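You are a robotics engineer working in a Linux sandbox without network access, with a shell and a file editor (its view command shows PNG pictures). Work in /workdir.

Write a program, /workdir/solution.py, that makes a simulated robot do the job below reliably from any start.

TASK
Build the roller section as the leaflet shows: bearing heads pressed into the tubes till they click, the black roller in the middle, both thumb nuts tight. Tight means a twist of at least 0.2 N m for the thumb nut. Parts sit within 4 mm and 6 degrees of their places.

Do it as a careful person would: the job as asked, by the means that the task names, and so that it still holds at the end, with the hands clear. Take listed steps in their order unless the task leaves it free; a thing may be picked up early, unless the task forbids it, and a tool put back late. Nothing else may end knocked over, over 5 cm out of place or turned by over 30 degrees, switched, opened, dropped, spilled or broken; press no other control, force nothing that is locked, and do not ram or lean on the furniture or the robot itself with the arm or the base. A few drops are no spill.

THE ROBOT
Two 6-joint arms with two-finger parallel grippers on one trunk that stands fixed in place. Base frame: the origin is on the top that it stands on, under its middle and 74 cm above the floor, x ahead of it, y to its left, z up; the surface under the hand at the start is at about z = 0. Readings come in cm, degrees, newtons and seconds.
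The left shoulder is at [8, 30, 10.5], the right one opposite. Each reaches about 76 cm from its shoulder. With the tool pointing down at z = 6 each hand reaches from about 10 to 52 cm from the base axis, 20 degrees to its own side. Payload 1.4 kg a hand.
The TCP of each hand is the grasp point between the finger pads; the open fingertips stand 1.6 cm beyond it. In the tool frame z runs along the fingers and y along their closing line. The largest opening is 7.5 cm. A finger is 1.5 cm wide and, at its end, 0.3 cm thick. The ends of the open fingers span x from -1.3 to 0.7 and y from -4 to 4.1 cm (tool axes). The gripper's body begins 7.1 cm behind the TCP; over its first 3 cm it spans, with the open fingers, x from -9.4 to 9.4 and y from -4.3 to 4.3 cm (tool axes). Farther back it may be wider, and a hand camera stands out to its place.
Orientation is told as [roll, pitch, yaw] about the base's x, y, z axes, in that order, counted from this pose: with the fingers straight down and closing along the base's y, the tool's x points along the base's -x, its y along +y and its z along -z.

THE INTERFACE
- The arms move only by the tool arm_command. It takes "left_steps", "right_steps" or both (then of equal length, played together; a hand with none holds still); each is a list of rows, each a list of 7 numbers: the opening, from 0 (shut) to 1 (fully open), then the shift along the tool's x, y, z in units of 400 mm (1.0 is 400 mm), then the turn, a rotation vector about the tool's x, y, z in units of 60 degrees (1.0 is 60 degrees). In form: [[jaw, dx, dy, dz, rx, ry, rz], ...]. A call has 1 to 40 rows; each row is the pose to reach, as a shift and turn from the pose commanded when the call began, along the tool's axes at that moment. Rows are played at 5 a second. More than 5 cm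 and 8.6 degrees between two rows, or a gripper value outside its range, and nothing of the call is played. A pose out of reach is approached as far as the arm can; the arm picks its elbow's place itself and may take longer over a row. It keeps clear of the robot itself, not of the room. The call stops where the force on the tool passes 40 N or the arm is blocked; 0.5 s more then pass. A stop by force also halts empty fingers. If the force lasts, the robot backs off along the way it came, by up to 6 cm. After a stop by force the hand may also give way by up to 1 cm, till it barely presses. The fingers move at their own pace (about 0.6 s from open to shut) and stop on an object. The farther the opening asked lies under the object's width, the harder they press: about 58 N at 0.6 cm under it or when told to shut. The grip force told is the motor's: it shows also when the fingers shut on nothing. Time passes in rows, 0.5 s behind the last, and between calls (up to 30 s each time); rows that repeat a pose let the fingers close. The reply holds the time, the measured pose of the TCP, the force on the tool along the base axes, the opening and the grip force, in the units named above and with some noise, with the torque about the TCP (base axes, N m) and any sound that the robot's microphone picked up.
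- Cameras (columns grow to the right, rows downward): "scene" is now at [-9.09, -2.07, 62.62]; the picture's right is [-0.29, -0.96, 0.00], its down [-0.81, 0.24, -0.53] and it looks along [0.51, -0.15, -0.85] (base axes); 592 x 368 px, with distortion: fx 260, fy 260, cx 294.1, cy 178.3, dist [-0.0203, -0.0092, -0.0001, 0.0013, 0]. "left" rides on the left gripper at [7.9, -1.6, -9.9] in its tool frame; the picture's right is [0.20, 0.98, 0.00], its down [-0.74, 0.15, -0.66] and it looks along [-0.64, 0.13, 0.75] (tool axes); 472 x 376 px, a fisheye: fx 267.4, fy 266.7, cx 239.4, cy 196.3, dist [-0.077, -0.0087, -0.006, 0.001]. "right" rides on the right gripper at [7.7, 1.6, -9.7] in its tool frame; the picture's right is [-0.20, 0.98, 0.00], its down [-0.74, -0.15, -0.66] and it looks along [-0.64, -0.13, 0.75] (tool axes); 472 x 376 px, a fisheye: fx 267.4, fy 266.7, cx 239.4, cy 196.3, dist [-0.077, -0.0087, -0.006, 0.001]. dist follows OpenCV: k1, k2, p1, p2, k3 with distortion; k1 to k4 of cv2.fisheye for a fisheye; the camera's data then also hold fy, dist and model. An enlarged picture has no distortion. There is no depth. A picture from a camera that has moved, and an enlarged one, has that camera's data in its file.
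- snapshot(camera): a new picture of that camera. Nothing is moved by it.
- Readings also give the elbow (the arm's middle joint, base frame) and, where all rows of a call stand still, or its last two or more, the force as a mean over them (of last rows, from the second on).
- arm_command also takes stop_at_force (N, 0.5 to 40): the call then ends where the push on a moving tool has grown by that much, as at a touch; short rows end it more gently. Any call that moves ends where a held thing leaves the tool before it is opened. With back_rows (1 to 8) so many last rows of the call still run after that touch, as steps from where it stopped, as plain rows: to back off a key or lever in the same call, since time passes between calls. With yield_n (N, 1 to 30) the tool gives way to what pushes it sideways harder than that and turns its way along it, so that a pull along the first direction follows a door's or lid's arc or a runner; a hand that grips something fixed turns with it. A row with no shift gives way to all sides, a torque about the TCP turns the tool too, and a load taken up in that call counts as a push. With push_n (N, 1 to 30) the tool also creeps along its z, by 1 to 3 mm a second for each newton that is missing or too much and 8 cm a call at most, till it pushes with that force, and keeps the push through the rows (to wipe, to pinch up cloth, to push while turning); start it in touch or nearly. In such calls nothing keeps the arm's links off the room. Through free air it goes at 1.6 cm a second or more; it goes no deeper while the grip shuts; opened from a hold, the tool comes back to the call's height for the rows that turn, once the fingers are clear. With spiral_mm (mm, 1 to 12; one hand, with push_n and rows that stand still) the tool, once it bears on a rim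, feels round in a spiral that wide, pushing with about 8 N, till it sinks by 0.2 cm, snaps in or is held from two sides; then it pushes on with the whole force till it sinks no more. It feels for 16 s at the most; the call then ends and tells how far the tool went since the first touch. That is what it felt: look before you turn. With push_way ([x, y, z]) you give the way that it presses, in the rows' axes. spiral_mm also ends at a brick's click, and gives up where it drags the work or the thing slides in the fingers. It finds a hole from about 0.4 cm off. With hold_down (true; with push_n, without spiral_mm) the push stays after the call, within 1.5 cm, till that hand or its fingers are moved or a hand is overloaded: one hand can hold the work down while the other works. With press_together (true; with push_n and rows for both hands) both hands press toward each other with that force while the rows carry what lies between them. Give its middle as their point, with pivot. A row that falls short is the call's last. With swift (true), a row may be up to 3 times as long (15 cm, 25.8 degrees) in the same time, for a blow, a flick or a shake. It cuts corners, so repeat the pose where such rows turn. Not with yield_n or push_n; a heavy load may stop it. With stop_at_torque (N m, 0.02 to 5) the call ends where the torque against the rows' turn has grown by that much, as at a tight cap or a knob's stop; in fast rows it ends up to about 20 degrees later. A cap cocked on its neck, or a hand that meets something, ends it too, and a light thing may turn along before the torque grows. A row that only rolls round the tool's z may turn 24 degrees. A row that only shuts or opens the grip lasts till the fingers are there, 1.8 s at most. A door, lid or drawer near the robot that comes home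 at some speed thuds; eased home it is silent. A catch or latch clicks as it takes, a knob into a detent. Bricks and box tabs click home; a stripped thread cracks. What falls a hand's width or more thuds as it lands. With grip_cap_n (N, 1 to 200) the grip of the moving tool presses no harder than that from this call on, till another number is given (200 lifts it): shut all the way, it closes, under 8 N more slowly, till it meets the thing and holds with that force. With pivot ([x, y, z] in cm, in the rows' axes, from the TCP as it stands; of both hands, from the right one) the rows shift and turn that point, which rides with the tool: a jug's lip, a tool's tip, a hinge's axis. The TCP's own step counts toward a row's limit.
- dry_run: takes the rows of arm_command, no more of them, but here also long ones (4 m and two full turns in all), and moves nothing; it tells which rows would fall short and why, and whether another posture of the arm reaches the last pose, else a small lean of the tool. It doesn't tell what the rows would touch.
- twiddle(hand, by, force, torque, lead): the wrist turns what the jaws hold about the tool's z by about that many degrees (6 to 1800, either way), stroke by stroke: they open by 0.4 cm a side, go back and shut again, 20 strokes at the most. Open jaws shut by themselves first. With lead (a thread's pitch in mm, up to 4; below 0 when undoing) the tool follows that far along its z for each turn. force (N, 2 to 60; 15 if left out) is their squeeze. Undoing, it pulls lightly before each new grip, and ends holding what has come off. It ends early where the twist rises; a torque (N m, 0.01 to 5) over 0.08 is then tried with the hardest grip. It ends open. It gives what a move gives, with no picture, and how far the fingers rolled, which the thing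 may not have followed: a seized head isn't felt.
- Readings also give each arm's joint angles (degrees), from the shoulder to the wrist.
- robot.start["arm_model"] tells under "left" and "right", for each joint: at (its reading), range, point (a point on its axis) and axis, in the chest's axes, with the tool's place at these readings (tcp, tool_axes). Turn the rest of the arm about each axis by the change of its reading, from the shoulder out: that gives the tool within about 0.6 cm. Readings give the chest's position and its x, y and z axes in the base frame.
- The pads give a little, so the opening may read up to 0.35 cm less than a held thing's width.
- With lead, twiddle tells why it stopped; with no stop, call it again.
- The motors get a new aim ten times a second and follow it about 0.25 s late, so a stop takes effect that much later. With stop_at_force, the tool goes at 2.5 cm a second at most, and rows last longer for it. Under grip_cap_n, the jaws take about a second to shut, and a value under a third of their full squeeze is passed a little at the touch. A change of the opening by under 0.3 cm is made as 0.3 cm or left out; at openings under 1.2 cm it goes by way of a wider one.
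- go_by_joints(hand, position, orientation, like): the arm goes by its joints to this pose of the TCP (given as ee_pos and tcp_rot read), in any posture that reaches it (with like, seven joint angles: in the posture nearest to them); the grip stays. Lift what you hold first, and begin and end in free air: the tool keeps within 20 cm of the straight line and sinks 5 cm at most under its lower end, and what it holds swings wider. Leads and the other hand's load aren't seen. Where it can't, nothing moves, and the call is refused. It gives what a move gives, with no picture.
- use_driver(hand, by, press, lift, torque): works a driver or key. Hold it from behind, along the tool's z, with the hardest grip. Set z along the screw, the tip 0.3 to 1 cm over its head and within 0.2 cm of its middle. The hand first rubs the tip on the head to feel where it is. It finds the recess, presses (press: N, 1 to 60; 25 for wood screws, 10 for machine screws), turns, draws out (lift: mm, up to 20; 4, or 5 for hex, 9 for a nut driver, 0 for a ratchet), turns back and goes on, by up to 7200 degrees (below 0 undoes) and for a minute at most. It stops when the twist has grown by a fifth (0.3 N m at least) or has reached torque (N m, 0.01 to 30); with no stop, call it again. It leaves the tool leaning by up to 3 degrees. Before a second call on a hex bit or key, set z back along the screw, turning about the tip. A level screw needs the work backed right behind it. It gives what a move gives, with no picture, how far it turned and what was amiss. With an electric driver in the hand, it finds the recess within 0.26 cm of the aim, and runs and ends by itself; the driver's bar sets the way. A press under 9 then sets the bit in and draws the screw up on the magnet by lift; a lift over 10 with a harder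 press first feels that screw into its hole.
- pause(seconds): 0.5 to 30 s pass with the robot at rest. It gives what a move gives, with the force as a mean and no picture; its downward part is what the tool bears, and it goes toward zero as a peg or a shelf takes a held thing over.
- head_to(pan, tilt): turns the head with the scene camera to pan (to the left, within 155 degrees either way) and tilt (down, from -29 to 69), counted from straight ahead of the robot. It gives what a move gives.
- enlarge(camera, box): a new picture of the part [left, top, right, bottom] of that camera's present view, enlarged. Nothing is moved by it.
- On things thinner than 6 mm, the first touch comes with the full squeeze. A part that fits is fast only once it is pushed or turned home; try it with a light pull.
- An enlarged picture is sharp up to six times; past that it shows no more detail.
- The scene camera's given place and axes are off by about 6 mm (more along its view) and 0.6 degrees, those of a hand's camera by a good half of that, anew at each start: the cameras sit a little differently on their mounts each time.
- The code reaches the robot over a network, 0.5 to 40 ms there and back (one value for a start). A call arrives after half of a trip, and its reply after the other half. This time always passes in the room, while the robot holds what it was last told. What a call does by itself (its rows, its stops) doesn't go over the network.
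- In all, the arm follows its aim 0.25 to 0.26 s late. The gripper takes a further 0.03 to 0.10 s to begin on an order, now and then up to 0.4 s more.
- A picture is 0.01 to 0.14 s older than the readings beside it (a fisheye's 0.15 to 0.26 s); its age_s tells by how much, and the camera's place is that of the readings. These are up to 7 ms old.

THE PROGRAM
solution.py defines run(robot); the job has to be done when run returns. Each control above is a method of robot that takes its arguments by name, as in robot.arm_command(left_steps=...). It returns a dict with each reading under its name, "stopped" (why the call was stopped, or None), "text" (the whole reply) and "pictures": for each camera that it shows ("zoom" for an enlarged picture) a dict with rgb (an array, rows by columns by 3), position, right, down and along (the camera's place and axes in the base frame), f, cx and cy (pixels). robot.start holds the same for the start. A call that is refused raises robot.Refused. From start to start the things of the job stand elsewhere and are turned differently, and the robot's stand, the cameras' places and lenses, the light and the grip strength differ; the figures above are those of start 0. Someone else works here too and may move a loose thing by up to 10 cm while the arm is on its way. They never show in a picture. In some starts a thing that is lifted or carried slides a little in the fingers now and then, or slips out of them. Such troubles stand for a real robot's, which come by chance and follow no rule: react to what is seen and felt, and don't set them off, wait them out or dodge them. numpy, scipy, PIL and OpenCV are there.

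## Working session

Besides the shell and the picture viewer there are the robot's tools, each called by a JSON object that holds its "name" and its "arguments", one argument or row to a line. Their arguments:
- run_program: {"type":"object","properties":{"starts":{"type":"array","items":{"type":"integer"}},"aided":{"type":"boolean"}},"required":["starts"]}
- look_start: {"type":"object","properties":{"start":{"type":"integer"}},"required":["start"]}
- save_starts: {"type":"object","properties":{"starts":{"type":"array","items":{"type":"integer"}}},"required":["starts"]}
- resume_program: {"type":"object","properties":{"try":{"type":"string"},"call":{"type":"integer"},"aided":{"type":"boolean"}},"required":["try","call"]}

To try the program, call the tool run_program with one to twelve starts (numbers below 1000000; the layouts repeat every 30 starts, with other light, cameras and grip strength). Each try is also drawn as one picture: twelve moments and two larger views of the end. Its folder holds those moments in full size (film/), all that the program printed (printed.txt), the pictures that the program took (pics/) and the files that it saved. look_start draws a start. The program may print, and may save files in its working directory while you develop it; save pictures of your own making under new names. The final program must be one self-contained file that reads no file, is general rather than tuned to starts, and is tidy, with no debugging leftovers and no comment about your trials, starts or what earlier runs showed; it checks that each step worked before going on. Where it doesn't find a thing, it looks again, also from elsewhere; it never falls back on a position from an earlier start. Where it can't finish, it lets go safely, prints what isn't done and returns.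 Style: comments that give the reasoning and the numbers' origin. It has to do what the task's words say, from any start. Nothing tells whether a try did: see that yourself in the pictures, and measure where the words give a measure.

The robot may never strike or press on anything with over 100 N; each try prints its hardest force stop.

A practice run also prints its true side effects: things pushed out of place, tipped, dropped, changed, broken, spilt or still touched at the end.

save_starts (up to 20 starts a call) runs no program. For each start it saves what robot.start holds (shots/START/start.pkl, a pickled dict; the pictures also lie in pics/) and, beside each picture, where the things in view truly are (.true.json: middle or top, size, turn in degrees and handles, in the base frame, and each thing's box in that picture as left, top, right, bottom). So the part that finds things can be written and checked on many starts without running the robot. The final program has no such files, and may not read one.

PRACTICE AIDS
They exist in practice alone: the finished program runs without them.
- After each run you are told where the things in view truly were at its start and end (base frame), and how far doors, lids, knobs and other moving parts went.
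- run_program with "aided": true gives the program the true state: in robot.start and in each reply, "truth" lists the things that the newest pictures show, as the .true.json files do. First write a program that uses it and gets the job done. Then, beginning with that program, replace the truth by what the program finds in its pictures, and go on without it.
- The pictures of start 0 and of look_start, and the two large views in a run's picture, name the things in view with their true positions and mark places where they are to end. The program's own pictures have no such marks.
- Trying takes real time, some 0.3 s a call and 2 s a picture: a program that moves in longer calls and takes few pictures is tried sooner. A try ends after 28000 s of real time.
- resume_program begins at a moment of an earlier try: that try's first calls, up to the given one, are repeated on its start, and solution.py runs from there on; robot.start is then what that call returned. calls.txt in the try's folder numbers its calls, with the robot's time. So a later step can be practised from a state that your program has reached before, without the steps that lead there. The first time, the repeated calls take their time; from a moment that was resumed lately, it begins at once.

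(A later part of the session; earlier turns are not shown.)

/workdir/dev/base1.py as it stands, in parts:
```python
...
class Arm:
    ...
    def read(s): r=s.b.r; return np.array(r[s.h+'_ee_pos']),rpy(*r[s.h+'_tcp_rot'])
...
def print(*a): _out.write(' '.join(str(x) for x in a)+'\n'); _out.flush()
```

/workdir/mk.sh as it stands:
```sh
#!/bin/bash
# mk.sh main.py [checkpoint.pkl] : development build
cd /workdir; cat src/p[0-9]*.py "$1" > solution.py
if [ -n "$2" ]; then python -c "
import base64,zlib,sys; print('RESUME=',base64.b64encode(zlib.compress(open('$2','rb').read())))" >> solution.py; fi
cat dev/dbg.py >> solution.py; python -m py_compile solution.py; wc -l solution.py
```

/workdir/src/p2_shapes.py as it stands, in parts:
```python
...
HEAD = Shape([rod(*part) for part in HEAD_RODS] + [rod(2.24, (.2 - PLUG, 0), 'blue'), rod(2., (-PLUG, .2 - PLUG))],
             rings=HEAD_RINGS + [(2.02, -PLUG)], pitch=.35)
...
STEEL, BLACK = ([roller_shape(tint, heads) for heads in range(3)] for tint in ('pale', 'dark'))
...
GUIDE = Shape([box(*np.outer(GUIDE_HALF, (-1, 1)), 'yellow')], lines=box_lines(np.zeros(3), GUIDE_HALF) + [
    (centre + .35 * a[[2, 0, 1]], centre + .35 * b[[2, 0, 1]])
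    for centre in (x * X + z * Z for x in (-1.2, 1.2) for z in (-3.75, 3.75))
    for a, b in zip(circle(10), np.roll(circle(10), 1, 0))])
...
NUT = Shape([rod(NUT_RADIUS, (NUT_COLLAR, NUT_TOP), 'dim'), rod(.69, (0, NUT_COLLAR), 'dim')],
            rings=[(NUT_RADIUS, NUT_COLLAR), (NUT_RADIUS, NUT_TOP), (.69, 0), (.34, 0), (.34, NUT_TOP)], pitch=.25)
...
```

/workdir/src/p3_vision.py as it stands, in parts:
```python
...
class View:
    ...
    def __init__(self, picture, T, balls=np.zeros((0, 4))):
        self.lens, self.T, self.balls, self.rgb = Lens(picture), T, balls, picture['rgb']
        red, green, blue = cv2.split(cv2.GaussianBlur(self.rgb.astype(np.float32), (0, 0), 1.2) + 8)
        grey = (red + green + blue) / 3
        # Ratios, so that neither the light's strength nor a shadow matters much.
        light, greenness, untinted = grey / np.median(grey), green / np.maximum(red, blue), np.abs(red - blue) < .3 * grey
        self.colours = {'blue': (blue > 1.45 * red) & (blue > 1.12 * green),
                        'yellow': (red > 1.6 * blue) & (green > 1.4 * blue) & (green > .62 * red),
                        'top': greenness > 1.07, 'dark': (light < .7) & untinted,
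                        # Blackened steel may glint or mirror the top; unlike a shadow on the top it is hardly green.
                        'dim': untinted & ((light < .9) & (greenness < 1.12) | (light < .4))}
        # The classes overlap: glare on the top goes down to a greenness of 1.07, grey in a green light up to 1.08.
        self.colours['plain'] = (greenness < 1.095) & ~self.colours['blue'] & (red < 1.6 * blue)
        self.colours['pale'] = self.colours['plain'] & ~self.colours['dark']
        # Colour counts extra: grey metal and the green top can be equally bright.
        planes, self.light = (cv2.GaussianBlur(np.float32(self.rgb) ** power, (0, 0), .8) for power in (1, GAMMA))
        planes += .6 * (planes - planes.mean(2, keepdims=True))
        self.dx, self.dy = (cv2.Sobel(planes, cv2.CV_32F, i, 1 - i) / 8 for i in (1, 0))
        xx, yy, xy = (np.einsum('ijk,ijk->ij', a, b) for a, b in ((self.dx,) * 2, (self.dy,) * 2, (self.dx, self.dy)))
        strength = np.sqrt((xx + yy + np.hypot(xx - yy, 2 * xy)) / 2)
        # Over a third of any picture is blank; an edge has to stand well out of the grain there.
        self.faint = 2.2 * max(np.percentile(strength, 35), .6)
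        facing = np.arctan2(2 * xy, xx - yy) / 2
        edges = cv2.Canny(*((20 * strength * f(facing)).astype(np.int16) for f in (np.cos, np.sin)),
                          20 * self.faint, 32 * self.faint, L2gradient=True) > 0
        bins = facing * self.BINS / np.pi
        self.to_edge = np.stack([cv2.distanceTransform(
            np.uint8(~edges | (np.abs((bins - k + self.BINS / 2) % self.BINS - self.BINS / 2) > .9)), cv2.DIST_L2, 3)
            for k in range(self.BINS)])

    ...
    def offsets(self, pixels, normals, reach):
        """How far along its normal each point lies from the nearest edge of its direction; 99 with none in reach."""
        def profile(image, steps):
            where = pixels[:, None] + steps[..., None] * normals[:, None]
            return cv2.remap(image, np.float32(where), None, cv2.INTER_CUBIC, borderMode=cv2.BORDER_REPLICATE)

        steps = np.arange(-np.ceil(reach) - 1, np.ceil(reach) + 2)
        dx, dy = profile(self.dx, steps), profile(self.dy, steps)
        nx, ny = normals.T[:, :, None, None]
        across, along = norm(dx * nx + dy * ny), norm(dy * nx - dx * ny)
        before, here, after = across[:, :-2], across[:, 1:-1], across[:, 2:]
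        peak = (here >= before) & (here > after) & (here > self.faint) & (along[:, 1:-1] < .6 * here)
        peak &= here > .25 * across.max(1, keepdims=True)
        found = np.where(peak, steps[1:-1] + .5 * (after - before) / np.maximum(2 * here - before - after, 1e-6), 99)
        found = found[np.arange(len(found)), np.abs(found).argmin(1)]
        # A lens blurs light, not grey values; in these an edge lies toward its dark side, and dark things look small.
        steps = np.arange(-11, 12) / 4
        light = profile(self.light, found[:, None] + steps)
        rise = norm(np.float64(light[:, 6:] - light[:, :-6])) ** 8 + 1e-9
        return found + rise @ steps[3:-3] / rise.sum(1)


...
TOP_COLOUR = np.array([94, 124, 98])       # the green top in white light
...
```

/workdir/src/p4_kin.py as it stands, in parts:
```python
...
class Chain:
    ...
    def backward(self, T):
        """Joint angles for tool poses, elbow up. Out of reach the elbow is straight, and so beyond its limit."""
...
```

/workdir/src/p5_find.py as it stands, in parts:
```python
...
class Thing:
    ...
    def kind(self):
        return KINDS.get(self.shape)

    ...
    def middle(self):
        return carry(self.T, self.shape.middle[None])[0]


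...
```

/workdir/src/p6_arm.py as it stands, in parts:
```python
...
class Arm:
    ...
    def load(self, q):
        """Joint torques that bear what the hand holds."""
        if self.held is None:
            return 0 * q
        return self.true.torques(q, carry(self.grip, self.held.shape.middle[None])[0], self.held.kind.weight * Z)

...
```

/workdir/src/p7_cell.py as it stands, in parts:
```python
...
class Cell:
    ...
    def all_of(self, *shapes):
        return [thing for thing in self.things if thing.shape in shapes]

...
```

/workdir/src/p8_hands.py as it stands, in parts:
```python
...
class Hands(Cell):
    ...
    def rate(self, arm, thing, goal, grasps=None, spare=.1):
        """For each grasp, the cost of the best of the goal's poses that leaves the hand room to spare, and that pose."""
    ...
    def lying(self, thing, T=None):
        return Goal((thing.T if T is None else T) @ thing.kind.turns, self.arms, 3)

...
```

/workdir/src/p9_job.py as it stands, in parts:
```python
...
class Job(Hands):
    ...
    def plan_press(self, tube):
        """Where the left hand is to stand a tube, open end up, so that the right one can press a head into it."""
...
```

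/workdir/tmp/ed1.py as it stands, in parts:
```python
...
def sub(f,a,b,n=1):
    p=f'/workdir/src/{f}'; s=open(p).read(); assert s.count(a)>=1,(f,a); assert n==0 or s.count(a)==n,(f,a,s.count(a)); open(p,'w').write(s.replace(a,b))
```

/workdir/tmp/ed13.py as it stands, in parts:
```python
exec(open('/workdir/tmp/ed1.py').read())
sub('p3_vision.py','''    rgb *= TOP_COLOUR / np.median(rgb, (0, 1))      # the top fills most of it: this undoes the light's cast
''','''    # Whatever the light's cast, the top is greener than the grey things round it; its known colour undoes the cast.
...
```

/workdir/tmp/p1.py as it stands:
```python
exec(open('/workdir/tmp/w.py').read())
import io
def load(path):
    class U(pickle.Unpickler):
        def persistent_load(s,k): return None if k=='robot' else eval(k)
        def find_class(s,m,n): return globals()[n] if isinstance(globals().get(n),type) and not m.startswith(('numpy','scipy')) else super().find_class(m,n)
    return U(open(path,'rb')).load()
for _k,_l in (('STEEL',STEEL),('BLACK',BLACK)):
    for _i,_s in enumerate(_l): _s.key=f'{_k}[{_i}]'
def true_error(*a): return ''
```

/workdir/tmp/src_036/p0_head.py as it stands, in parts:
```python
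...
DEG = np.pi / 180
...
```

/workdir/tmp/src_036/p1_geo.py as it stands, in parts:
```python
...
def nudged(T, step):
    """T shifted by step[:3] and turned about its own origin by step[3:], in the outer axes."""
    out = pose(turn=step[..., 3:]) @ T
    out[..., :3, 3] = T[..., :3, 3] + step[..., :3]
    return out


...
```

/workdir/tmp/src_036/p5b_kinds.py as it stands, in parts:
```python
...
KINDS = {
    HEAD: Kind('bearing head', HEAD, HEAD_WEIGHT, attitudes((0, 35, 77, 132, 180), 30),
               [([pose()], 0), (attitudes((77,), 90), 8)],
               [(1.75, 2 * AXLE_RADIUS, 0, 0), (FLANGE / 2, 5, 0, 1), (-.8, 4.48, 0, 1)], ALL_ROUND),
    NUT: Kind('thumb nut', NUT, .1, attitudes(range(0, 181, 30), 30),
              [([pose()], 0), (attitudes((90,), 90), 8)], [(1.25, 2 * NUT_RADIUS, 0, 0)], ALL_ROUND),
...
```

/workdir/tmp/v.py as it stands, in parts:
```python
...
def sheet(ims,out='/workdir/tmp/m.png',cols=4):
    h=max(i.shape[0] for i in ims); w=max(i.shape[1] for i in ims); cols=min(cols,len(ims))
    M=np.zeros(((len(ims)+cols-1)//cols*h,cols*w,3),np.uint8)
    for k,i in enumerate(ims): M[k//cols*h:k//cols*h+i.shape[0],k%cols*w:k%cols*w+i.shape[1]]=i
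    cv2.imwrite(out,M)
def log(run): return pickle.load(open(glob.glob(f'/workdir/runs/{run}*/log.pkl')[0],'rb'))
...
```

View /workdir/tmp/m.png

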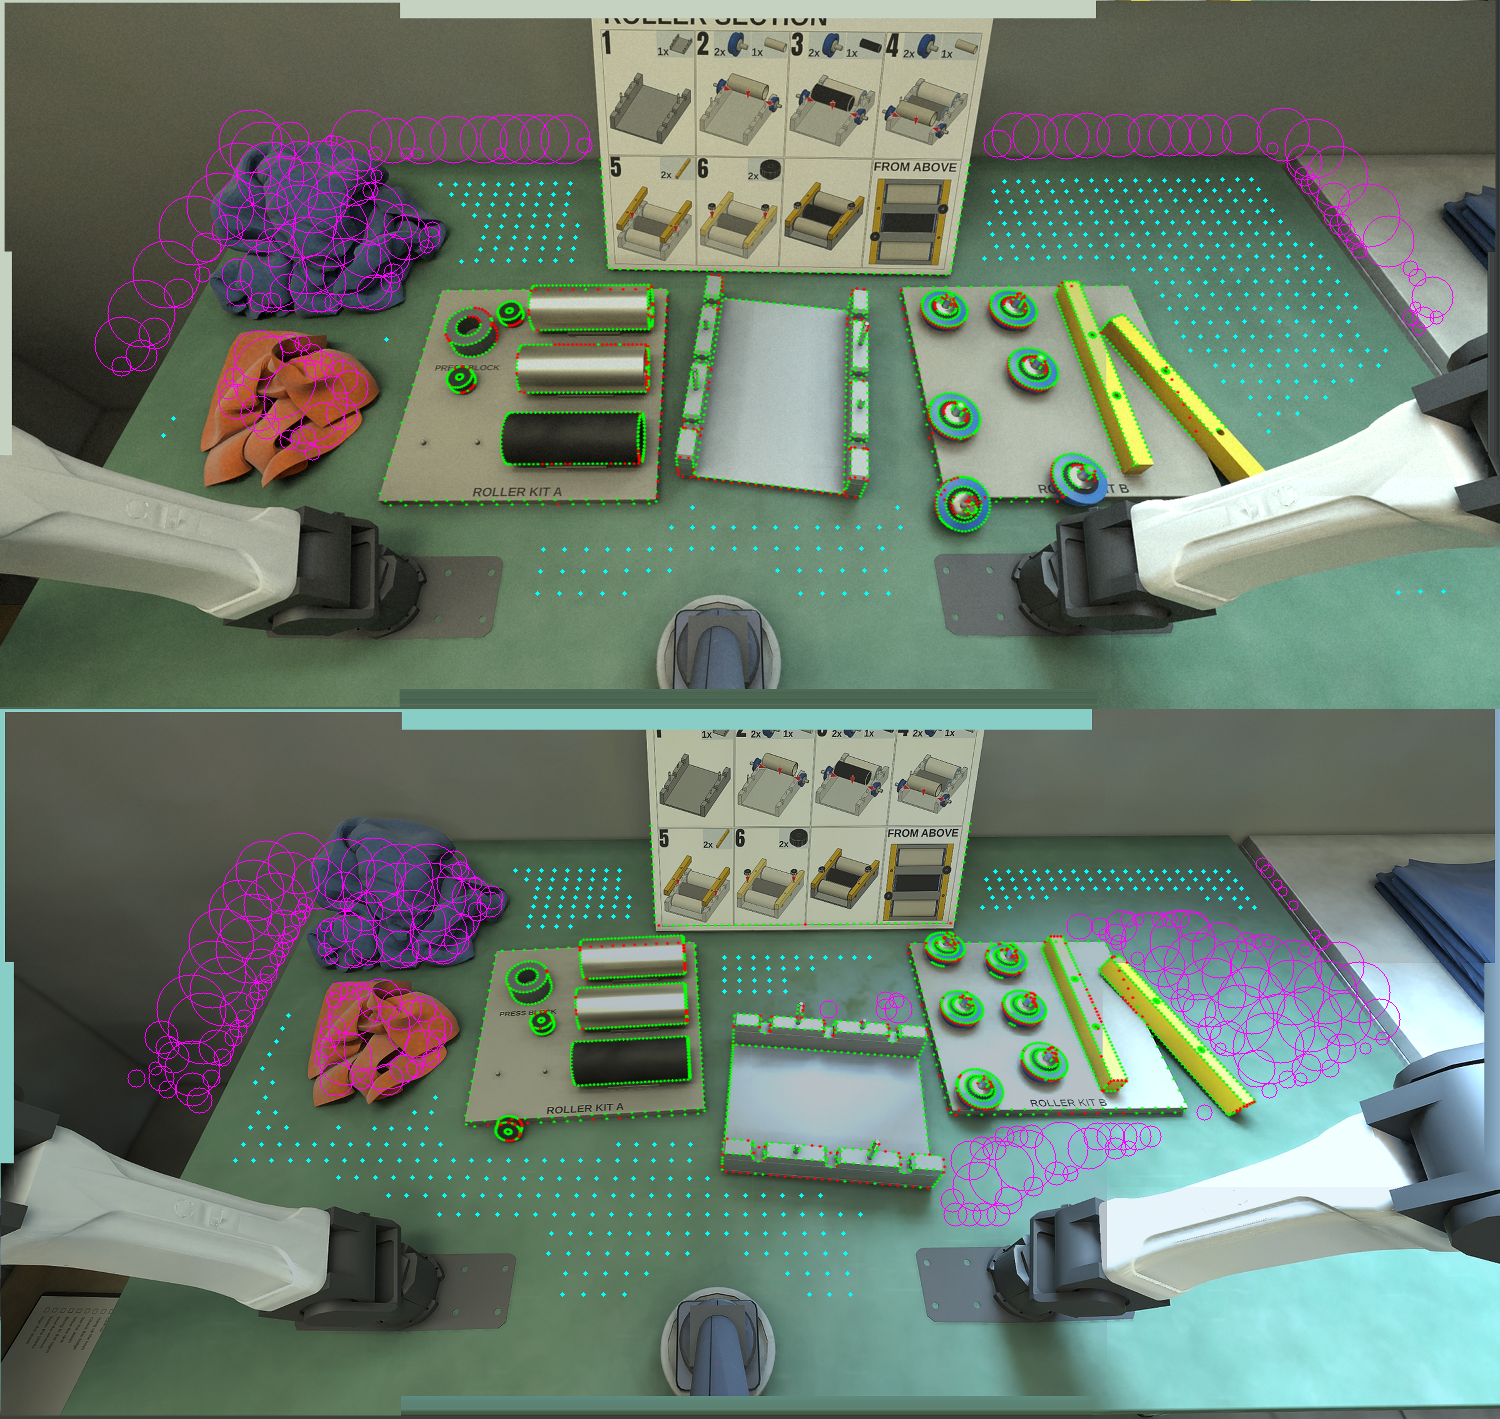

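```bash
cd /workdir; cat > tmp/t6.py <<'E'
exec(open('/workdir/tmp/w.py').read())
out=pickle.load(open('/workdir/tmp/raws.pkl','rb')); res=[]
for name,(rgb,c,T) in out.items():
    green=np.log(np.abs(rgb)+8)@(-1,2,-1); im=np.clip(rgb*TOP_COLOUR/np.median(rgb[green>np.percentile(green,(25,85)).mean()],0),0,255)
    r,g,b=np.moveaxis(im+8,2,0); gn=g/np.maximum(r,b)
    old=gn>1.07; new=(g*g>1.27*r*b)&(gn>.95)
    res.append(((new&~old).mean(),(old&~new).mean(),name,im,old,new))
sel=sorted(res,key=lambda x:-x[0])[:7]+sorted(res,key=lambda x:-x[1])[:2]
ims=[]
for a,b,name,im,old,new in sel:
    print(name,round(a,3),round(b,3)); o=np.uint8(im[...,::-1]).copy(); o[new&~old]=(0,0,255); o[old&~new]=(255,0,255); o[old&new]=(o[old&new]*.5+np.array([0,110,0])).astype(np.uint8); ims.append(o)
sheet(ims,cols=3)
E
OMP_NUM_THREADS=1 python tmp/t6.py
```

```text
039_start134 0.159 0.041
037_start20 0.142 0.01
037_start23 0.141 0.005
032_start43 0.089 0.023
037_start24 0.076 0.028
034_start66 0.075 0.003
035_start66 0.072 0.003
032_start38 0.064 0.077
039_start141 0.009 0.073
```

View /workdir/tmp/m.png

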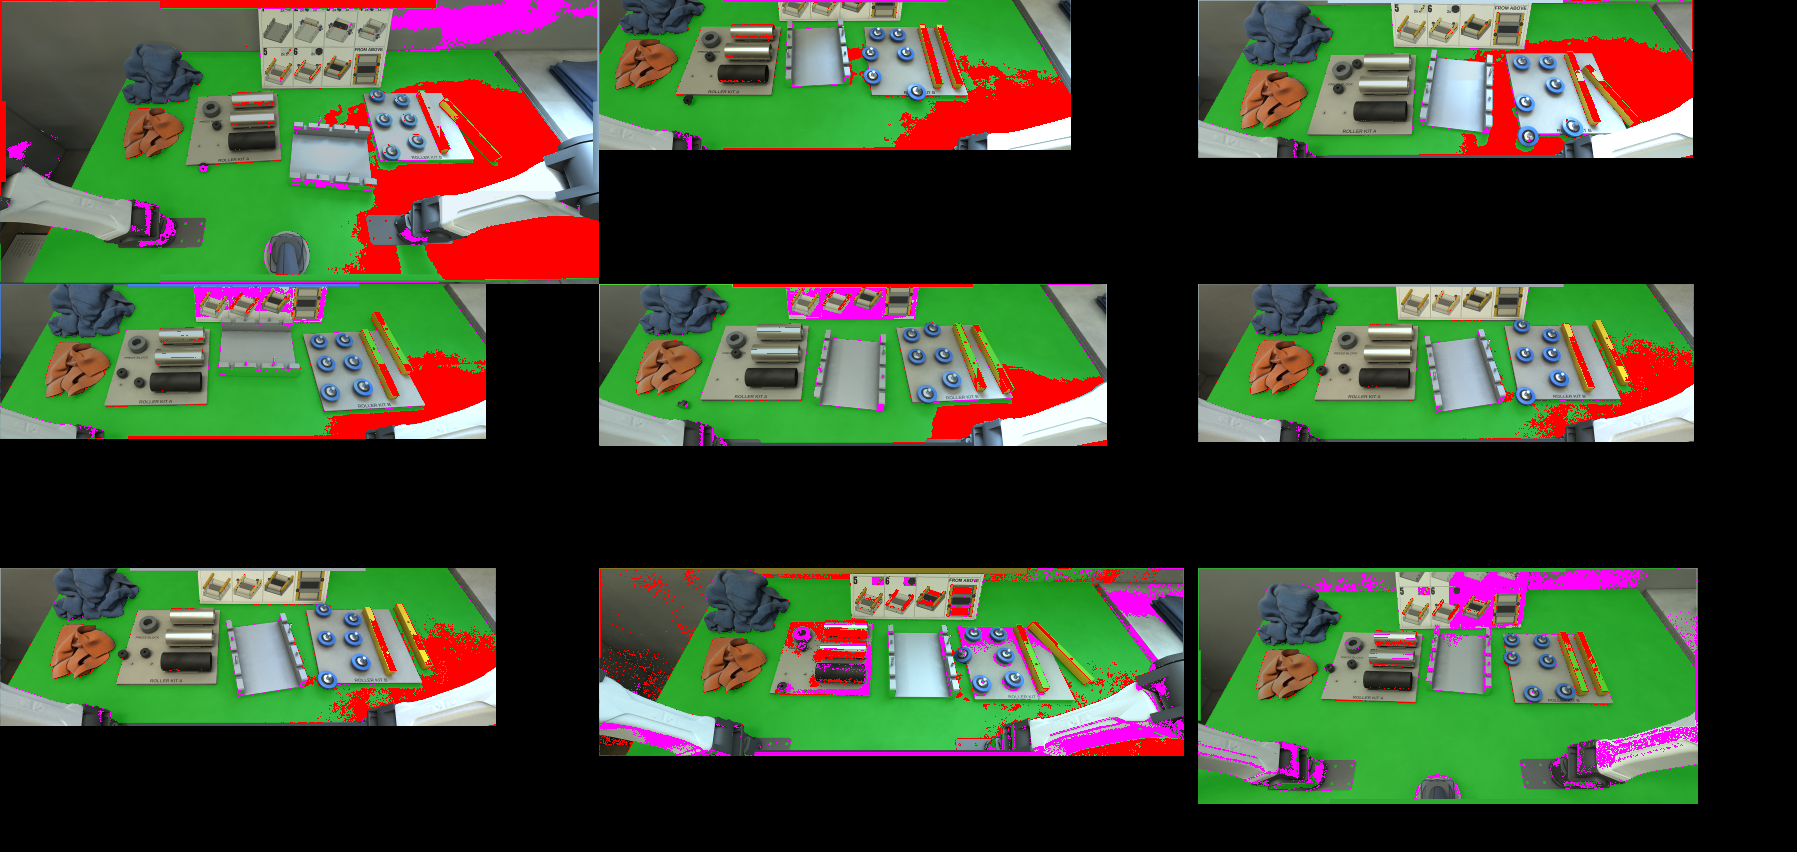

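```bash
cd /workdir; cat > tmp/ed14.py <<'E'
exec(open('/workdir/tmp/ed1.py').read())
sub('p3_vision.py','''                        'top': greenness > 1.07, 'dark': (light < .7) & untinted,
''','''                        'dark': (light < .7) & untinted,
''')
sub('p3_vision.py','''        # The classes overlap: glare on the top goes down to a greenness of 1.07, grey in a green light up to 1.08.
''','''        # A window's glare trades red for blue, so their product tells the top (about 1.6) from grey (1.1) even there.
        self.colours['top'] = (green ** 2 > 1.27 * red * blue) & (greenness > .95) & ~self.colours['yellow']
        # Grey in a green light goes up to a greenness of 1.08.
''')
E
python tmp/ed14.py
export OMP_NUM_THREADS=1; (python tmp/s6.py 039_start143 039_start126 039_start138 > tmp/a.txt 2>&1 &) ; python tmp/s6.py 039_start149 039_start134  039_start133 > tmp/b.txt 2>&1; sleep 5; cat tmp/a.txt tmp/b.txt | sed 's/np.float64//g' | grep errs
cat > tmp/p3.py <<'E'
exec(open('/workdir/tmp/p1.py').read())
for S in sys.argv[1:]:
    c=load(f'/workdir/tmp/c{S}.pkl')
    for a in c.arms: a.true.foot=nudged(a.read.foot,np.array([.5,0,0,0,-1*DEG,0]))
    tube=min(c.all_of(STEEL[0]),key=lambda t:t.T[0,3]); print(S,c.frame.T[:2,3])
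    for sh in STEEL[:2]:
        tube.shape=sh; t=time.time(); stand,press=c.plan_press(tube)
        k,T=c.rate(c.left,tube,stand); b=k.argmin(); tl=T[b]@tube.kind.grasps.poses[b]
        k2,T2=c.rate(c.right,tube,press,KINDS[HEAD].grasps); b2=k2.argmin(); tr=T2[b2]@KINDS[HEAD].grasps.poses[b2]
        print('    ',press.poses[0][:3,3],'L %.1f'%k[b],tl[:3,2],tl[2,3].round(1),c.left.true.backward(tl)/DEG,'R %.1f'%k2[b2],tr[:3,2],c.right.true.backward(tr)/DEG,'cpu %.0f'%(time.time()-t))
    tube.shape=STEEL[0]
    for h in c.all_of(HEAD,NUT,GUIDE,STEEL[0],BLACK[0]): print('   ',h.name,h.middle().round(0),[round(float(c.rate(a,h,c.lying(h))[0].min()),1) for a in c.arms])
E
python tmp/p3.py 23 29 6 14
```

```text
     errs [ 0.5  0.6  0.6  0.5  0.5  0.5  0.5  0.5  0.5  0.5 11.3  0.6  0.6] clutter [85, 29]
     errs [1.1 1.2 1.3 0.9 0.9 0.8 0.9 0.9 0.9 1.1 1.  1.2 1.2] clutter [91, 20]
     errs [0.5 0.4 0.4 0.4 0.4 0.4 0.4 0.4 0.3 0.4 0.4 0.5 0.5] clutter [56, 30]
     errs [0.9 1.  1.  1.  0.9 0.9 0.9 0.9 1.  0.9 1.  0.9 0.9] clutter [105, 33]
     errs [0.7 0.9 1.  1.6 1.4 1.3 1.4 1.4 1.2 1.4 1.3 0.7 0.6] clutter [96, 13]
     errs [0.2 0.2 0.2 0.4 0.4 0.3 0.4 0.3 0.4 0.5 0.4 0.1 0.1] clutter [84, 8]
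23 [27.2  -5.89]
plans [ 8.   10.74  7.38 11.22 10.1   8.13  7.84  7.58  9.58] [[12.0, -5.0], [8.0, -5.0], [10.0, -9.0], [6.0, -9.0], [12.0, 3.0], [10.0, -13.0], [6.0, -13.0], [10.0, 7.0], [6.0, 9.0]]
     [10. -9. 13.] L 2.5 [-0.25 -0.95 -0.17] 9.5 [-71.84  -1.9   63.89 -50.38 -32.79   5.37] R 4.9 [ 0.    0.5  -0.87] [ 75.71 -31.24  32.31  59.89   7.93 -11.96] cpu 2
plans [5.07 8.61 5.94 4.96 7.83 6.67 6.26 6.79 6.15 7.58] [[12.0, -5.0], [8.0, -5.0], [12.0, -1.0], [10.0, -9.0], [6.0, -9.0], [12.0, 3.0], [10.0, -13.0], [6.0, -13.0], [10.0, 7.0], [6.0, 9.0]]
     [10.   -9.   15.45] L 0.6 [-0.25 -0.95 -0.17] 10.4 [-71.8   -4.2   62.86 -47.05 -32.82   5.38] R 4.4 [ 0.13  0.48 -0.87] [ 80.11 -30.17  26.1   64.35  -1.7    4.92] cpu 2
    black tube [20. 15.  4.] [0.2, 0.3]
    steel tube [36. 15.  4.] [0.4, 0.7]
    steel tube [28. 15.  4.] [0.3, 0.6]
    side guide [ 28. -40.   2.] [inf, 1.6]
    side guide [ 24. -48.   2.] [inf, 1.8]
    bearing head [ 13. -23.   3.] [1.7, 2.9]
    bearing head [ 23. -24.   3.] [0.8, 0.8]
    bearing head [ 28. -33.   3.] [3.4, 0.8]
    bearing head [ 36. -25.   3.] [1.5, 0.8]
    bearing head [ 36. -33.   3.] [inf, 0.8]
    bearing head [ 16. -34.   3.] [2.6, 3.3]
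    thumb nut [36. 24.  2.] [2.1, inf]
    thumb nut [27. 28.  2.] [1.5, 8.7]
29 [28.48 -7.  ]
plans [7.95 8.72 7.33 7.29 9.66 7.77 6.85 7.51 9.66 8.43] [[12.0, -5.0], [12.0, -1.0], [8.0, -7.0], [12.0, -9.0], [12.0, 3.0], [8.0, -11.0], [12.0, -13.0], [10.0, 7.0], [8.0, -15.0], [14.0, -17.0]]
     [ 12. -13.  13.] L 2.0 [ 0.   -0.98 -0.17] 9.5 [-78.08   4.34  57.94 -52.06 -11.91   1.12] R 4.9 [ 0.25  0.43 -0.87] [ 74.34 -38.67  35.07  64.71  -6.27  12.96] cpu 3
plans [ 5.08  5.07  6.32  4.91  6.34  6.26  5.81  6.15  8.42 11.98] [[12.0, -5.0], [12.0, -1.0], [8.0, -7.0], [12.0, -9.0], [12.0, 3.0], [8.0, -11.0], [12.0, -13.0], [10.0, 7.0], [8.0, -15.0], [14.0, -17.0]]
     [12.   -9.   15.45] L 0.7 [-0.25 -0.95 -0.17] 10.4 [-67.64  -2.67  61.36 -46.48 -36.89   6.42] R 4.2 [ 0.13  0.48 -0.87] [ 73.47 -29.24  25.75  63.77   1.6   -0.85] cpu 2
    black tube [21. 14.  4.] [0.3, 0.4]
    steel tube [29. 14.  4.] [0.4, 0.7]
    steel tube [37. 13.  4.] [0.4, 0.7]
    side guide [ 37. -46.   2.] [inf, 1.1]
    side guide [ 27. -40.   2.] [inf, 1.5]
    bearing head [ 20. -33.   3.] [1.1, 0.9]
    bearing head [ 28. -25.   3.] [1.0, 0.8]
    bearing head [ 17. -24.   3.] [0.8, 1.8]
    bearing head [ 38. -25.   3.] [1.3, 0.8]
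    bearing head [ 28. -33.   3.] [3.2, 0.8]
    bearing head [ 39. -33.   3.] [inf, 0.8]
    thumb nut [22. 25.  2.] [1.6, 3.0]
    thumb nut [25. 34.  1.] [1.9, inf]
6 [29.07 -7.69]
plans [6.52 7.39 7.3  7.37 9.12 7.38 8.98 7.64 7.31 8.99] [[12.0, -5.0], [12.0, -1.0], [8.0, -7.0], [14.0, -9.0], [14.0, 3.0], [10.0, -11.0], [10.0, 3.0], [6.0, -11.0], [14.0, -13.0], [16.0, 7.0]]
     [12. -5. 13.] L 3.3 [-0.49 -0.85 -0.17] 9.5 [-57.66  -2.96  61.82 -38.95 -61.02  16.7 ] R 3.2 [ 0.09  0.33 -0.94] [ 76.46 -12.37  18.39  64.21   0.41   1.7 ] cpu 3
plans [4.76 4.95 6.31 4.77 5.79 5.57 5.67 7.58 5.48 5.66] [[12.0, -5.0], [12.0, -1.0], [8.0, -7.0], [14.0, -9.0], [14.0, 3.0], [10.0, -11.0], [10.0, 3.0], [6.0, -11.0], [14.0, -13.0], [16.0, 7.0]]
     [12.   -5.   15.45] L 1.2 [-0.24 -0.91 -0.34] 7.4 [-66.12 -10.13  64.08 -29.09 -36.53  14.39] R 3.6 [ 0.25  0.43 -0.87] [ 80.12 -20.06  20.47  61.37  -9.04  18.08] cpu 2
    black tube [26. 13.  4.] [0.3, 0.6]
    steel tube [34. 13.  4.] [0.4, 0.7]
    steel tube [42. 13.  4.] [0.7, 0.8]
    side guide [ 35. -53.   1.] [inf, 1.5]
    side guide [ 33. -42.   3.] [inf, 1.5]
    bearing head [ 20. -24.   3.] [0.8, 0.9]
    bearing head [ 33. -27.   3.] [1.8, 0.8]
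    bearing head [ 25. -34.   3.] [8.9, 0.8]
    bearing head [ 33. -34.   3.] [inf, 0.8]
    bearing head [ 44. -28.   3.] [inf, 0.8]
    bearing head [ 40. -36.   3.] [inf, 0.8]
    thumb nut [29. 26.  2.] [1.5, 2.6]
    thumb nut [29. 32.  2.] [1.5, 3.5]
14 [ 26.71 -12.52]
plans [7.35 6.42 8.1  7.36 7.48 7.4  8.37 8.66 7.85 8.94] [[14.0, -5.0], [10.0, -5.0], [14.0, -1.0], [14.0, -9.0], [22.0, 3.0], [10.0, -9.0], [6.0, -9.0], [18.0, 3.0], [14.0, 3.0], [10.0, 3.0]]
     [10. -5. 13.] L 3.1 [-0.49 -0.85 -0.17] 9.5 [-61.72  -4.9   64.41 -41.79 -57.17  14.15] R 3.3 [ 0.09  0.33 -0.94] [ 81.28 -13.25  19.04  64.49  -1.21   6.24] cpu 3
plans [4.66 4.69 5.05 4.76 5.02 4.95 6.31 5.54 5.81 5.66] [[14.0, -5.0], [10.0, -5.0], [14.0, -1.0], [14.0, -9.0], [22.0, 3.0], [10.0, -9.0], [6.0, -9.0], [18.0, 3.0], [14.0, 3.0], [10.0, 3.0]]
     [14.   -5.   15.45] L 1.1 [-0.25 -0.95 -0.17] 10.4 [-59.35  -9.46  66.66 -43.37 -44.98   8.9 ] R 3.6 [ 0.    0.5  -0.87] [ 68.   -18.81  19.86  61.08  11.61 -18.84] cpu 2
    black tube [31. 10.  4.] [0.3, 0.5]
    steel tube [39. 10.  4.] [0.5, 0.6]
    steel tube [47. 11.  4.] [0.7, 1.8]
    side guide [ 36. -56.   2.] [inf, 1.7]
    side guide [ 39. -45.   2.] [inf, 1.7]
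    bearing head [ 39. -30.   3.] [inf, 0.8]
    bearing head [ 49. -30.   3.] [inf, 0.8]
    bearing head [ 39. -38.   3.] [inf, 0.8]
    bearing head [ 28. -30.   3.] [1.2, 0.8]
    bearing head [ 47. -38.   3.] [inf, 0.8]
    bearing head [ 31. -38.   3.] [inf, 0.8]
    thumb nut [37. 21.  2.] [1.6, 2.7]
    thumb nut [24. 23.  1.] [2.3, 4.2]
```

```bash
cd /workdir; ./mk.sh dev/x0.py; cp -r src tmp/src_040
```

```text
2465 solution.py
```

{"name": "run_program", "arguments": {
  "starts": [171,173,179,203,209,134]
}}

```text
start 171: the program ran to its end; ended at 2083 s after 1302 calls; force stops 0; side effects: none; picture: runs/040_start171/film.png
truly, at the start (base frame, cm): roller frame middle [39.5, -7.0, 4.4], turned -96.0 degrees; steel roller tube middle [46.6, 13.1, 3.7], turned -3.0 degrees; rubber roller tube middle [30.7, 13.8, 3.7], turned -3.0 degrees; steel roller tube middle [38.7, 13.4, 3.7], turned -3.0 degrees; side guide middle [37.7, -40.5, 2.4], turned -91.0 degrees; side guide middle [37.6, -46.0, 2.4], turned -91.0 degrees; bearing head middle [46.4, -23.9, 3.1], turned -174.0 degrees; bearing head middle [45.8, -33.4, 3.1], turned 89.0 degrees; bearing head middle [39.0, -22.7, 3.1], turned 34.0 degrees; bearing head middle [37.8, -33.3, 3.1], turned 89.0 degrees; bearing head middle [26.5, -26.4, 3.1], turned -172.0 degrees; bearing head middle [27.1, -35.5, 3.1], turned -88.0 degrees; thumb nut middle [36.1, 32.5, 2.1], turned 145.0 degrees; thumb nut middle [37.5, 25.9, 2.1], turned -87.0 degrees; bearing board middle [37.2, -35.3, 0.6], turned -91.0 degrees; tube board middle [38.6, 19.0, 1.8], turned -93.0 degrees
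truly, at the end (base frame, cm): roller frame middle [39.5, -7.0, 4.4], turned -96.0 degrees; steel roller tube middle [32.0, -6.2, 4.1], turned -7.0 degrees; rubber roller tube middle [39.5, -7.1, 4.1], turned -6.0 degrees; steel roller tube middle [46.9, -7.9, 4.1], turned -7.0 degrees; side guide middle [38.6, -15.3, 6.2], turned -97.0 degrees; side guide middle [40.3, 1.2, 6.2], turned -97.0 degrees; bearing head middle [38.7, -14.1, 4.1], turned 174.0 degrees; bearing head middle [46.1, -14.9, 4.1], turned 173.0 degrees; bearing head middle [47.7, -1.0, 4.1], turned 173.0 degrees; bearing head middle [40.2, -0.1, 4.1], turned -6.0 degrees; bearing head middle [31.2, -13.2, 4.1], turned 174.0 degrees; bearing head middle [32.8, 0.8, 4.1], turned 174.0 degrees; thumb nut middle [42.3, -15.6, 8.3], turned 8.0 degrees; thumb nut middle [36.6, 1.5, 8.3], turned -160.0 degrees
The roller section is built.

start 173: the program ran to its end; ended at 1315 s after 769 calls; force stops 0; side effects: none; picture: runs/040_start173/film.png
truly, at the start (base frame, cm): roller frame middle [27.2, -6.4, 4.4], turned -98.0 degrees; steel roller tube middle [35.8, 14.0, 3.7], turned 0.0 degrees; rubber roller tube middle [19.8, 14.0, 3.7], turned 0.0 degrees; steel roller tube middle [27.8, 14.0, 3.7], turned 0.0 degrees; side guide middle [28.0, -40.7, 2.4], turned -90.0 degrees; side guide middle [23.6, -48.1, 2.4], turned -70.0 degrees; bearing head middle [36.0, -25.7, 3.1], turned 90.0 degrees; bearing head middle [36.0, -33.5, 3.1], turned 90.0 degrees; bearing head middle [22.5, -24.0, 3.1], turned -78.0 degrees; bearing head middle [28.0, -33.5, 3.1], turned 90.0 degrees; bearing head middle [13.3, -23.0, 2.7], turned 67.0 degrees; thumb nut middle [27.3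, 27.3, 2.1], turned -178.0 degrees; thumb nut middle [36.0, 23.6, 2.1], turned -57.0 degrees; bearing board middle [27.5, -35.5, 0.6], turned -90.0 degrees; tube board middle [27.5, 19.5, 1.8], turned -90.0 degrees; blue t-shirt middle [47.2, 47.6, 4.6], its own corners (two of the hem, then the upper outer ends) [[37.3, 51.9, 0.2], [40.5, 50.0, 0.1], [37.5, 43.6, 3.1], [37.5, 45.1, 0.4]], the middle of its top edge [53.0, 45.4, 7.9], 13% lying open
truly, at the end (base frame, cm): roller frame middle [27.2, -6.4, 4.4], turned -98.0 degrees; steel roller tube middle [35.9, 14.0, 3.7], turned -180.0 degrees; rubber roller tube middle [27.3, -6.4, 4.1], turned -7.0 degrees; steel roller tube middle [34.6, -7.4, 4.1], turned -7.0 degrees; side guide middle [27.7, -40.4, 2.4], turned -90.0 degrees; side guide middle [23.3, -47.8, 2.4], turned -70.0 degrees; bearing head middle [33.7, -14.3, 4.1], turned 173.0 degrees; bearing head middle [35.5, -0.4, 4.1], turned -7.0 degrees; bearing head middle [26.3, -13.3, 4.1], turned -7.0 degrees; bearing head middle [28.2, 0.6, 4.1], turned -7.0 degrees; bearing head middle [12.0, -24.4, 1.9], turned 68.0 degrees; bearing head middle [35.9, 6.9, 3.7], turned -180.0 degrees; thumb nut middle [27.2, 27.3, 2.1], turned -178.0 degrees; thumb nut middle [36.0, 23.6, 2.1], turned -57.0 degrees; orange wiper middle [25.2, 45.7, 1.9], its own corners [[15.3, 43.6, 2.6], [16.5, 51.3, 0.1], [35.1, 55.6, 0.1], [22.3, 41.2, 1.0]], 28% lying open
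the second steel roller: the left arm stopped: fell short
the second steel roller: the left arm stopped: fell short
the second steel roller: the fingers missed the bearing head
the second steel roller: the left arm stopped: fell short
the second steel roller: the left arm stopped: fell short
the second steel roller: the left arm stopped: fell short
the second steel roller: the left arm stopped: fell short
the second steel roller: the fingers missed the bearing head
the second steel roller: the left arm stopped: fell short
the second steel roller: the left arm stopped: fell short
Not done: the second steel roller, the first guide, the second guide, the first thumb nut, the second thumb nut

start 179: the program ran to its end; ended at 1997 s after 1161 calls; force stops 0; side effects: none; picture: runs/040_start179/film.png
truly, at the start (base frame, cm): roller frame middle [27.6, -6.7, 4.4], turned -89.0 degrees; steel roller tube middle [36.3, 13.7, 3.7], turned -3.0 degrees; rubber roller tube middle [20.4, 14.5, 3.7], turned -3.0 degrees; steel roller tube middle [28.3, 14.1, 3.7], turned -3.0 degrees; side guide middle [26.5, -40.0, 2.4], turned -93.0 degrees; side guide middle [36.0, -46.0, 2.4], turned -91.0 degrees; bearing head middle [36.7, -24.7, 3.1], turned -98.0 degrees; bearing head middle [38.4, -33.1, 3.1], turned -79.0 degrees; bearing head middle [27.3, -25.0, 3.1], turned 87.0 degrees; bearing head middle [26.9, -32.8, 3.1], turned 87.0 degrees; bearing head middle [15.9, -23.3, 3.1], turned -33.0 degrees; bearing head middle [18.9, -32.4, 3.1], turned 87.0 degrees; thumb nut middle [24.8, 34.8, 0.9], turned -168.0 degrees; thumb nut middle [21.6, 25.0, 2.1], turned 87.0 degrees; tube board middle [28.3, 19.6, 1.8], turned -93.0 degrees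; bearing board middle [26.3, -34.7, 0.6], turned -93.0 degrees
truly, at the end (base frame, cm): roller frame middle [27.6, -6.7, 4.4], turned -89.0 degrees; steel roller tube middle [20.1, -6.9, 4.1], turned 1.0 degrees; rubber roller tube middle [27.5, -6.8, 4.1], turned 1.0 degrees; steel roller tube middle [35.0, -6.7, 4.1], turned -179.0 degrees; side guide middle [27.3, 1.5, 6.2], turned -89.0 degrees; side guide middle [27.8, -15.0, 6.2], turned -89.0 degrees; bearing head middle [34.9, 0.4, 4.1], turned -179.0 degrees; bearing head middle [35.2, -13.7, 4.1], turned 1.0 degrees; bearing head middle [27.4, 0.3, 4.1], turned -179.0 degrees; bearing head middle [27.7, -13.8, 4.1], turned 1.0 degrees; bearing head middle [20.2, -13.9, 4.1], turned 1.0 degrees; bearing head middle [19.9, 0.1, 4.1], turned 1.0 degrees; thumb nut middle [31.5, -14.8, 8.3], turned 8.0 degrees; thumb nut middle [23.7, 1.4, 8.3], turned -29.0 degrees; orange wiper middle [25.2, 45.7, 1.9], its own corners [[15.3, 43.6, 2.6], [16.5, 51.3, 0.1], [35.1, 55.6, 0.1], [22.3, 41.2, 1.0]], 28% lying open; bearing board middle [26.3, -34.7, 0.6], turned -93.0 degrees
the black roller: the right arm stopped: stopped in row 16 (right hand): the held thing left the tool; the commanded pose is now the measured one
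The roller section is built.

start 203: the program ran to its end; ended at 2174 s after 1297 calls; force stops 0; side effects: none; picture: runs/040_start203/film.png
truly, at the start (base frame, cm): roller frame middle [27.2, -6.4, 4.4], turned -98.0 degrees; steel roller tube middle [35.8, 14.0, 3.7], turned 0.0 degrees; rubber roller tube middle [19.8, 14.0, 3.7], turned 0.0 degrees; steel roller tube middle [27.8, 14.0, 3.7], turned 0.0 degrees; side guide middle [28.0, -40.7, 2.4], turned -90.0 degrees; side guide middle [23.6, -48.1, 2.4], turned -70.0 degrees; bearing head middle [36.0, -25.7, 3.1], turned 90.0 degrees; bearing head middle [36.0, -33.5, 3.1], turned 90.0 degrees; bearing head middle [22.5, -24.0, 3.1], turned -78.0 degrees; bearing head middle [28.0, -33.5, 3.1], turned 90.0 degrees; bearing head middle [13.3, -23.0, 2.7], turned 67.0 degrees; thumb nut middle [27.3, 27.3, 2.1], turned -178.0 degrees; thumb nut middle [36.0, 23.6, 2.1], turned -57.0 degrees; bearing board middle [27.5, -35.5, 0.6], turned -90.0 degrees; tube board middle [27.5, 19.5, 1.8], turned -90.0 degrees; blue t-shirt middle [47.2, 47.6, 4.6], its own corners (two of the hem, then the upper outer ends) [[37.3, 51.9, 0.2], [40.5, 50.0, 0.1], [37.5, 43.6, 3.1], [37.5, 45.1, 0.4]], the middle of its top edge [53.0, 45.4, 7.9], 13% lying open
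truly, at the end (base frame, cm): roller frame middle [27.2, -6.4, 4.4], turned -98.0 degrees; steel roller tube middle [19.8, -5.5, 4.1], turned 175.0 degrees; rubber roller tube middle [27.2, -6.5, 4.1], turned 173.0 degrees; steel roller tube middle [34.6, -7.5, 4.1], turned -8.0 degrees; side guide middle [26.1, -14.6, 6.2], turned -98.0 degrees; side guide middle [28.3, 1.7, 6.2], turned 82.0 degrees; bearing head middle [33.7, -14.5, 4.1], turned 172.0 degrees; bearing head middle [35.6, -0.5, 4.1], turned -8.0 degrees; bearing head middle [26.3, -13.5, 4.1], turned -7.0 degrees; bearing head middle [28.1, 0.5, 4.1], turned -7.0 degrees; bearing head middle [18.9, -12.5, 4.1], turned -7.0 degrees; bearing head middle [20.7, 1.5, 4.1], turned -7.0 degrees; thumb nut middle [29.8, -15.0, 8.3], turned 54.0 degrees; thumb nut middle [24.6, 2.2, 8.3], turned -121.0 degrees; orange wiper middle [25.2, 45.7, 1.9], its own corners [[15.3, 43.6, 2.6], [16.5, 51.3, 0.1], [35.1, 55.6, 0.1], [22.3, 41.2, 1.0]], 28% lying open; bearing board middle [27.5, -35.5, 0.6], turned -90.0 degrees
the first steel roller: the left arm stopped: stopped in row 13 (left hand): the held thing left the tool; the commanded pose is now the measured one
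the second steel roller: no hand can bring the steel tube to its place
The roller section is built.

start 209: the program ran to its end; ended at 1896 s after 1094 calls; force stops 0; side effects: none; picture: runs/040_start209/film.png
truly, at the start (base frame, cm): roller frame middle [27.6, -6.7, 4.4], turned -89.0 degrees; steel roller tube middle [36.3, 13.7, 3.7], turned -3.0 degrees; rubber roller tube middle [20.4, 14.5, 3.7], turned -3.0 degrees; steel roller tube middle [28.3, 14.1, 3.7], turned -3.0 degrees; side guide middle [26.5, -40.0, 2.4], turned -93.0 degrees; side guide middle [36.0, -46.0, 2.4], turned -91.0 degrees; bearing head middle [36.7, -24.7, 3.1], turned -98.0 degrees; bearing head middle [38.4, -33.1, 3.1], turned -79.0 degrees; bearing head middle [27.3, -25.0, 3.1], turned 87.0 degrees; bearing head middle [26.9, -32.8, 3.1], turned 87.0 degrees; bearing head middle [15.9, -23.3, 3.1], turned -33.0 degrees; bearing head middle [18.9, -32.4, 3.1], turned 87.0 degrees; thumb nut middle [24.8, 34.8, 0.9], turned -168.0 degrees; thumb nut middle [21.6, 25.0, 2.1], turned 87.0 degrees; tube board middle [28.3, 19.6, 1.8], turned -93.0 degrees; bearing board middle [26.3, -34.7, 0.6], turned -93.0 degrees
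truly, at the end (base frame, cm): roller frame middle [27.6, -6.7, 4.4], turned -89.0 degrees; steel roller tube middle [20.1, -6.9, 4.1], turned 1.0 degrees; rubber roller tube middle [27.6, -6.8, 4.1], turned 2.0 degrees; steel roller tube middle [35.1, -6.6, 4.1], turned 1.0 degrees; side guide middle [27.4, 1.6, 6.2], turned -89.0 degrees; side guide middle [27.7, -15.0, 6.2], turned -89.0 degrees; bearing head middle [35.0, 0.4, 4.1], turned -179.0 degrees; bearing head middle [35.2, -13.7, 4.1], turned 1.0 degrees; bearing head middle [27.4, 0.3, 4.1], turned 1.0 degrees; bearing head middle [27.7, -13.8, 4.1], turned -179.0 degrees; bearing head middle [20.2, -13.9, 4.1], turned 1.0 degrees; bearing head middle [20.0, 0.1, 4.1], turned 1.0 degrees; thumb nut middle [31.5, -14.8, 8.3], turned 7.0 degrees; thumb nut middle [23.7, 1.4, 8.3], turned -25.0 degrees; orange wiper middle [25.2, 45.7, 1.9], its own corners [[15.3, 43.6, 2.6], [16.5, 51.3, 0.1], [35.1, 55.6, 0.1], [22.3, 41.2, 1.0]], 28% lying open; bearing board middle [26.3, -34.7, 0.6], turned -93.0 degrees
The roller section is built.

start 134: the program ran to its end; ended at 884 s after 568 calls; force stops 0; side effects: none; picture: runs/040_start134/film.png
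truly, at the start (base frame, cm): roller frame middle [25.7, -12.8, 4.4], turned 174.0 degrees; steel roller tube middle [46.0, 10.2, 3.7], turned 3.0 degrees; rubber roller tube middle [30.1, 9.4, 3.7], turned 3.0 degrees; steel roller tube middle [38.0, 9.8, 3.7], turned 3.0 degrees; side guide middle [38.0, -45.7, 2.4], turned -90.0 degrees; side guide middle [34.7, -55.8, 2.1], turned -68.0 degrees; bearing head middle [48.2, -30.9, 3.1], turned -180.0 degrees; bearing head middle [46.0, -38.5, 3.1], turned 90.0 degrees; bearing head middle [38.0, -30.7, 3.1], turned 90.0 degrees; bearing head middle [38.0, -38.5, 3.1], turned 90.0 degrees; bearing head middle [26.4, -30.0, 3.1], turned 138.0 degrees; bearing head middle [30.0, -38.5, 3.1], turned 90.0 degrees; thumb nut middle [23.0, 22.9, 1.3], turned 101.0 degrees; thumb nut middle [36.5, 21.0, 2.1], turned 7.0 degrees; orange wiper middle [35.2, 40.7, 1.9], its own corners [[25.3, 38.6, 2.6], [26.5, 46.3, 0.1], [45.1, 50.6, 0.1], [32.3, 36.2, 1.0]], 28% lying open; tube board middle [37.4, 15.3, 1.8], turned -87.0 degrees
truly, at the end (base frame, cm): roller frame middle [25.7, -12.8, 4.4], turned 174.0 degrees; steel roller tube middle [46.0, 10.2, 3.7], turned 3.0 degrees; rubber roller tube middle [6.2, 4.9, 2.5], turned -159.0 degrees; steel roller tube middle [24.9, -20.2, 4.1], turned -96.0 degrees; side guide middle [38.0, -45.7, 2.4], turned -90.0 degrees; side guide middle [34.7, -55.8, 2.1], turned -68.0 degrees; bearing head middle [31.9, -20.9, 4.1], turned 84.0 degrees; bearing head middle [46.0, -38.5, 3.1], turned 90.0 degrees; bearing head middle [17.9, -19.5, 4.1], turned 84.0 degrees; bearing head middle [13.2, 6.7, 1.9], turned 178.0 degrees; bearing head middle [26.4, -30.0, 3.1], turned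 137.0 degrees; bearing head middle [30.0, -38.5, 3.1], turned 90.0 degrees; thumb nut middle [23.0, 22.9, 1.3], turned 101.0 degrees; thumb nut middle [36.5, 21.0, 2.1], turned 7.0 degrees
the first steel roller: the right arm stopped: stopped in row 12 (right hand): the held thing left the tool; the commanded pose is now the measured one
the black roller: the left arm stopped: stopped in row 10 (left hand): the held thing left the tool; the commanded pose is now the measured one
the black roller: the left arm stopped: fell short
the black roller: the left arm stopped: fell short
the black roller: the left arm stopped: fell short
the black roller: the left arm stopped: fell short
the black roller: the left arm stopped: fell short
the black roller: the left arm stopped: fell short
the black roller: the left arm stopped: fell short
the black roller: the left arm stopped: fell short
the black roller: the left arm stopped: fell short
Not done: the black roller, the second steel roller, the first guide, the second guide, the first thumb nut, the second thumb nut
```

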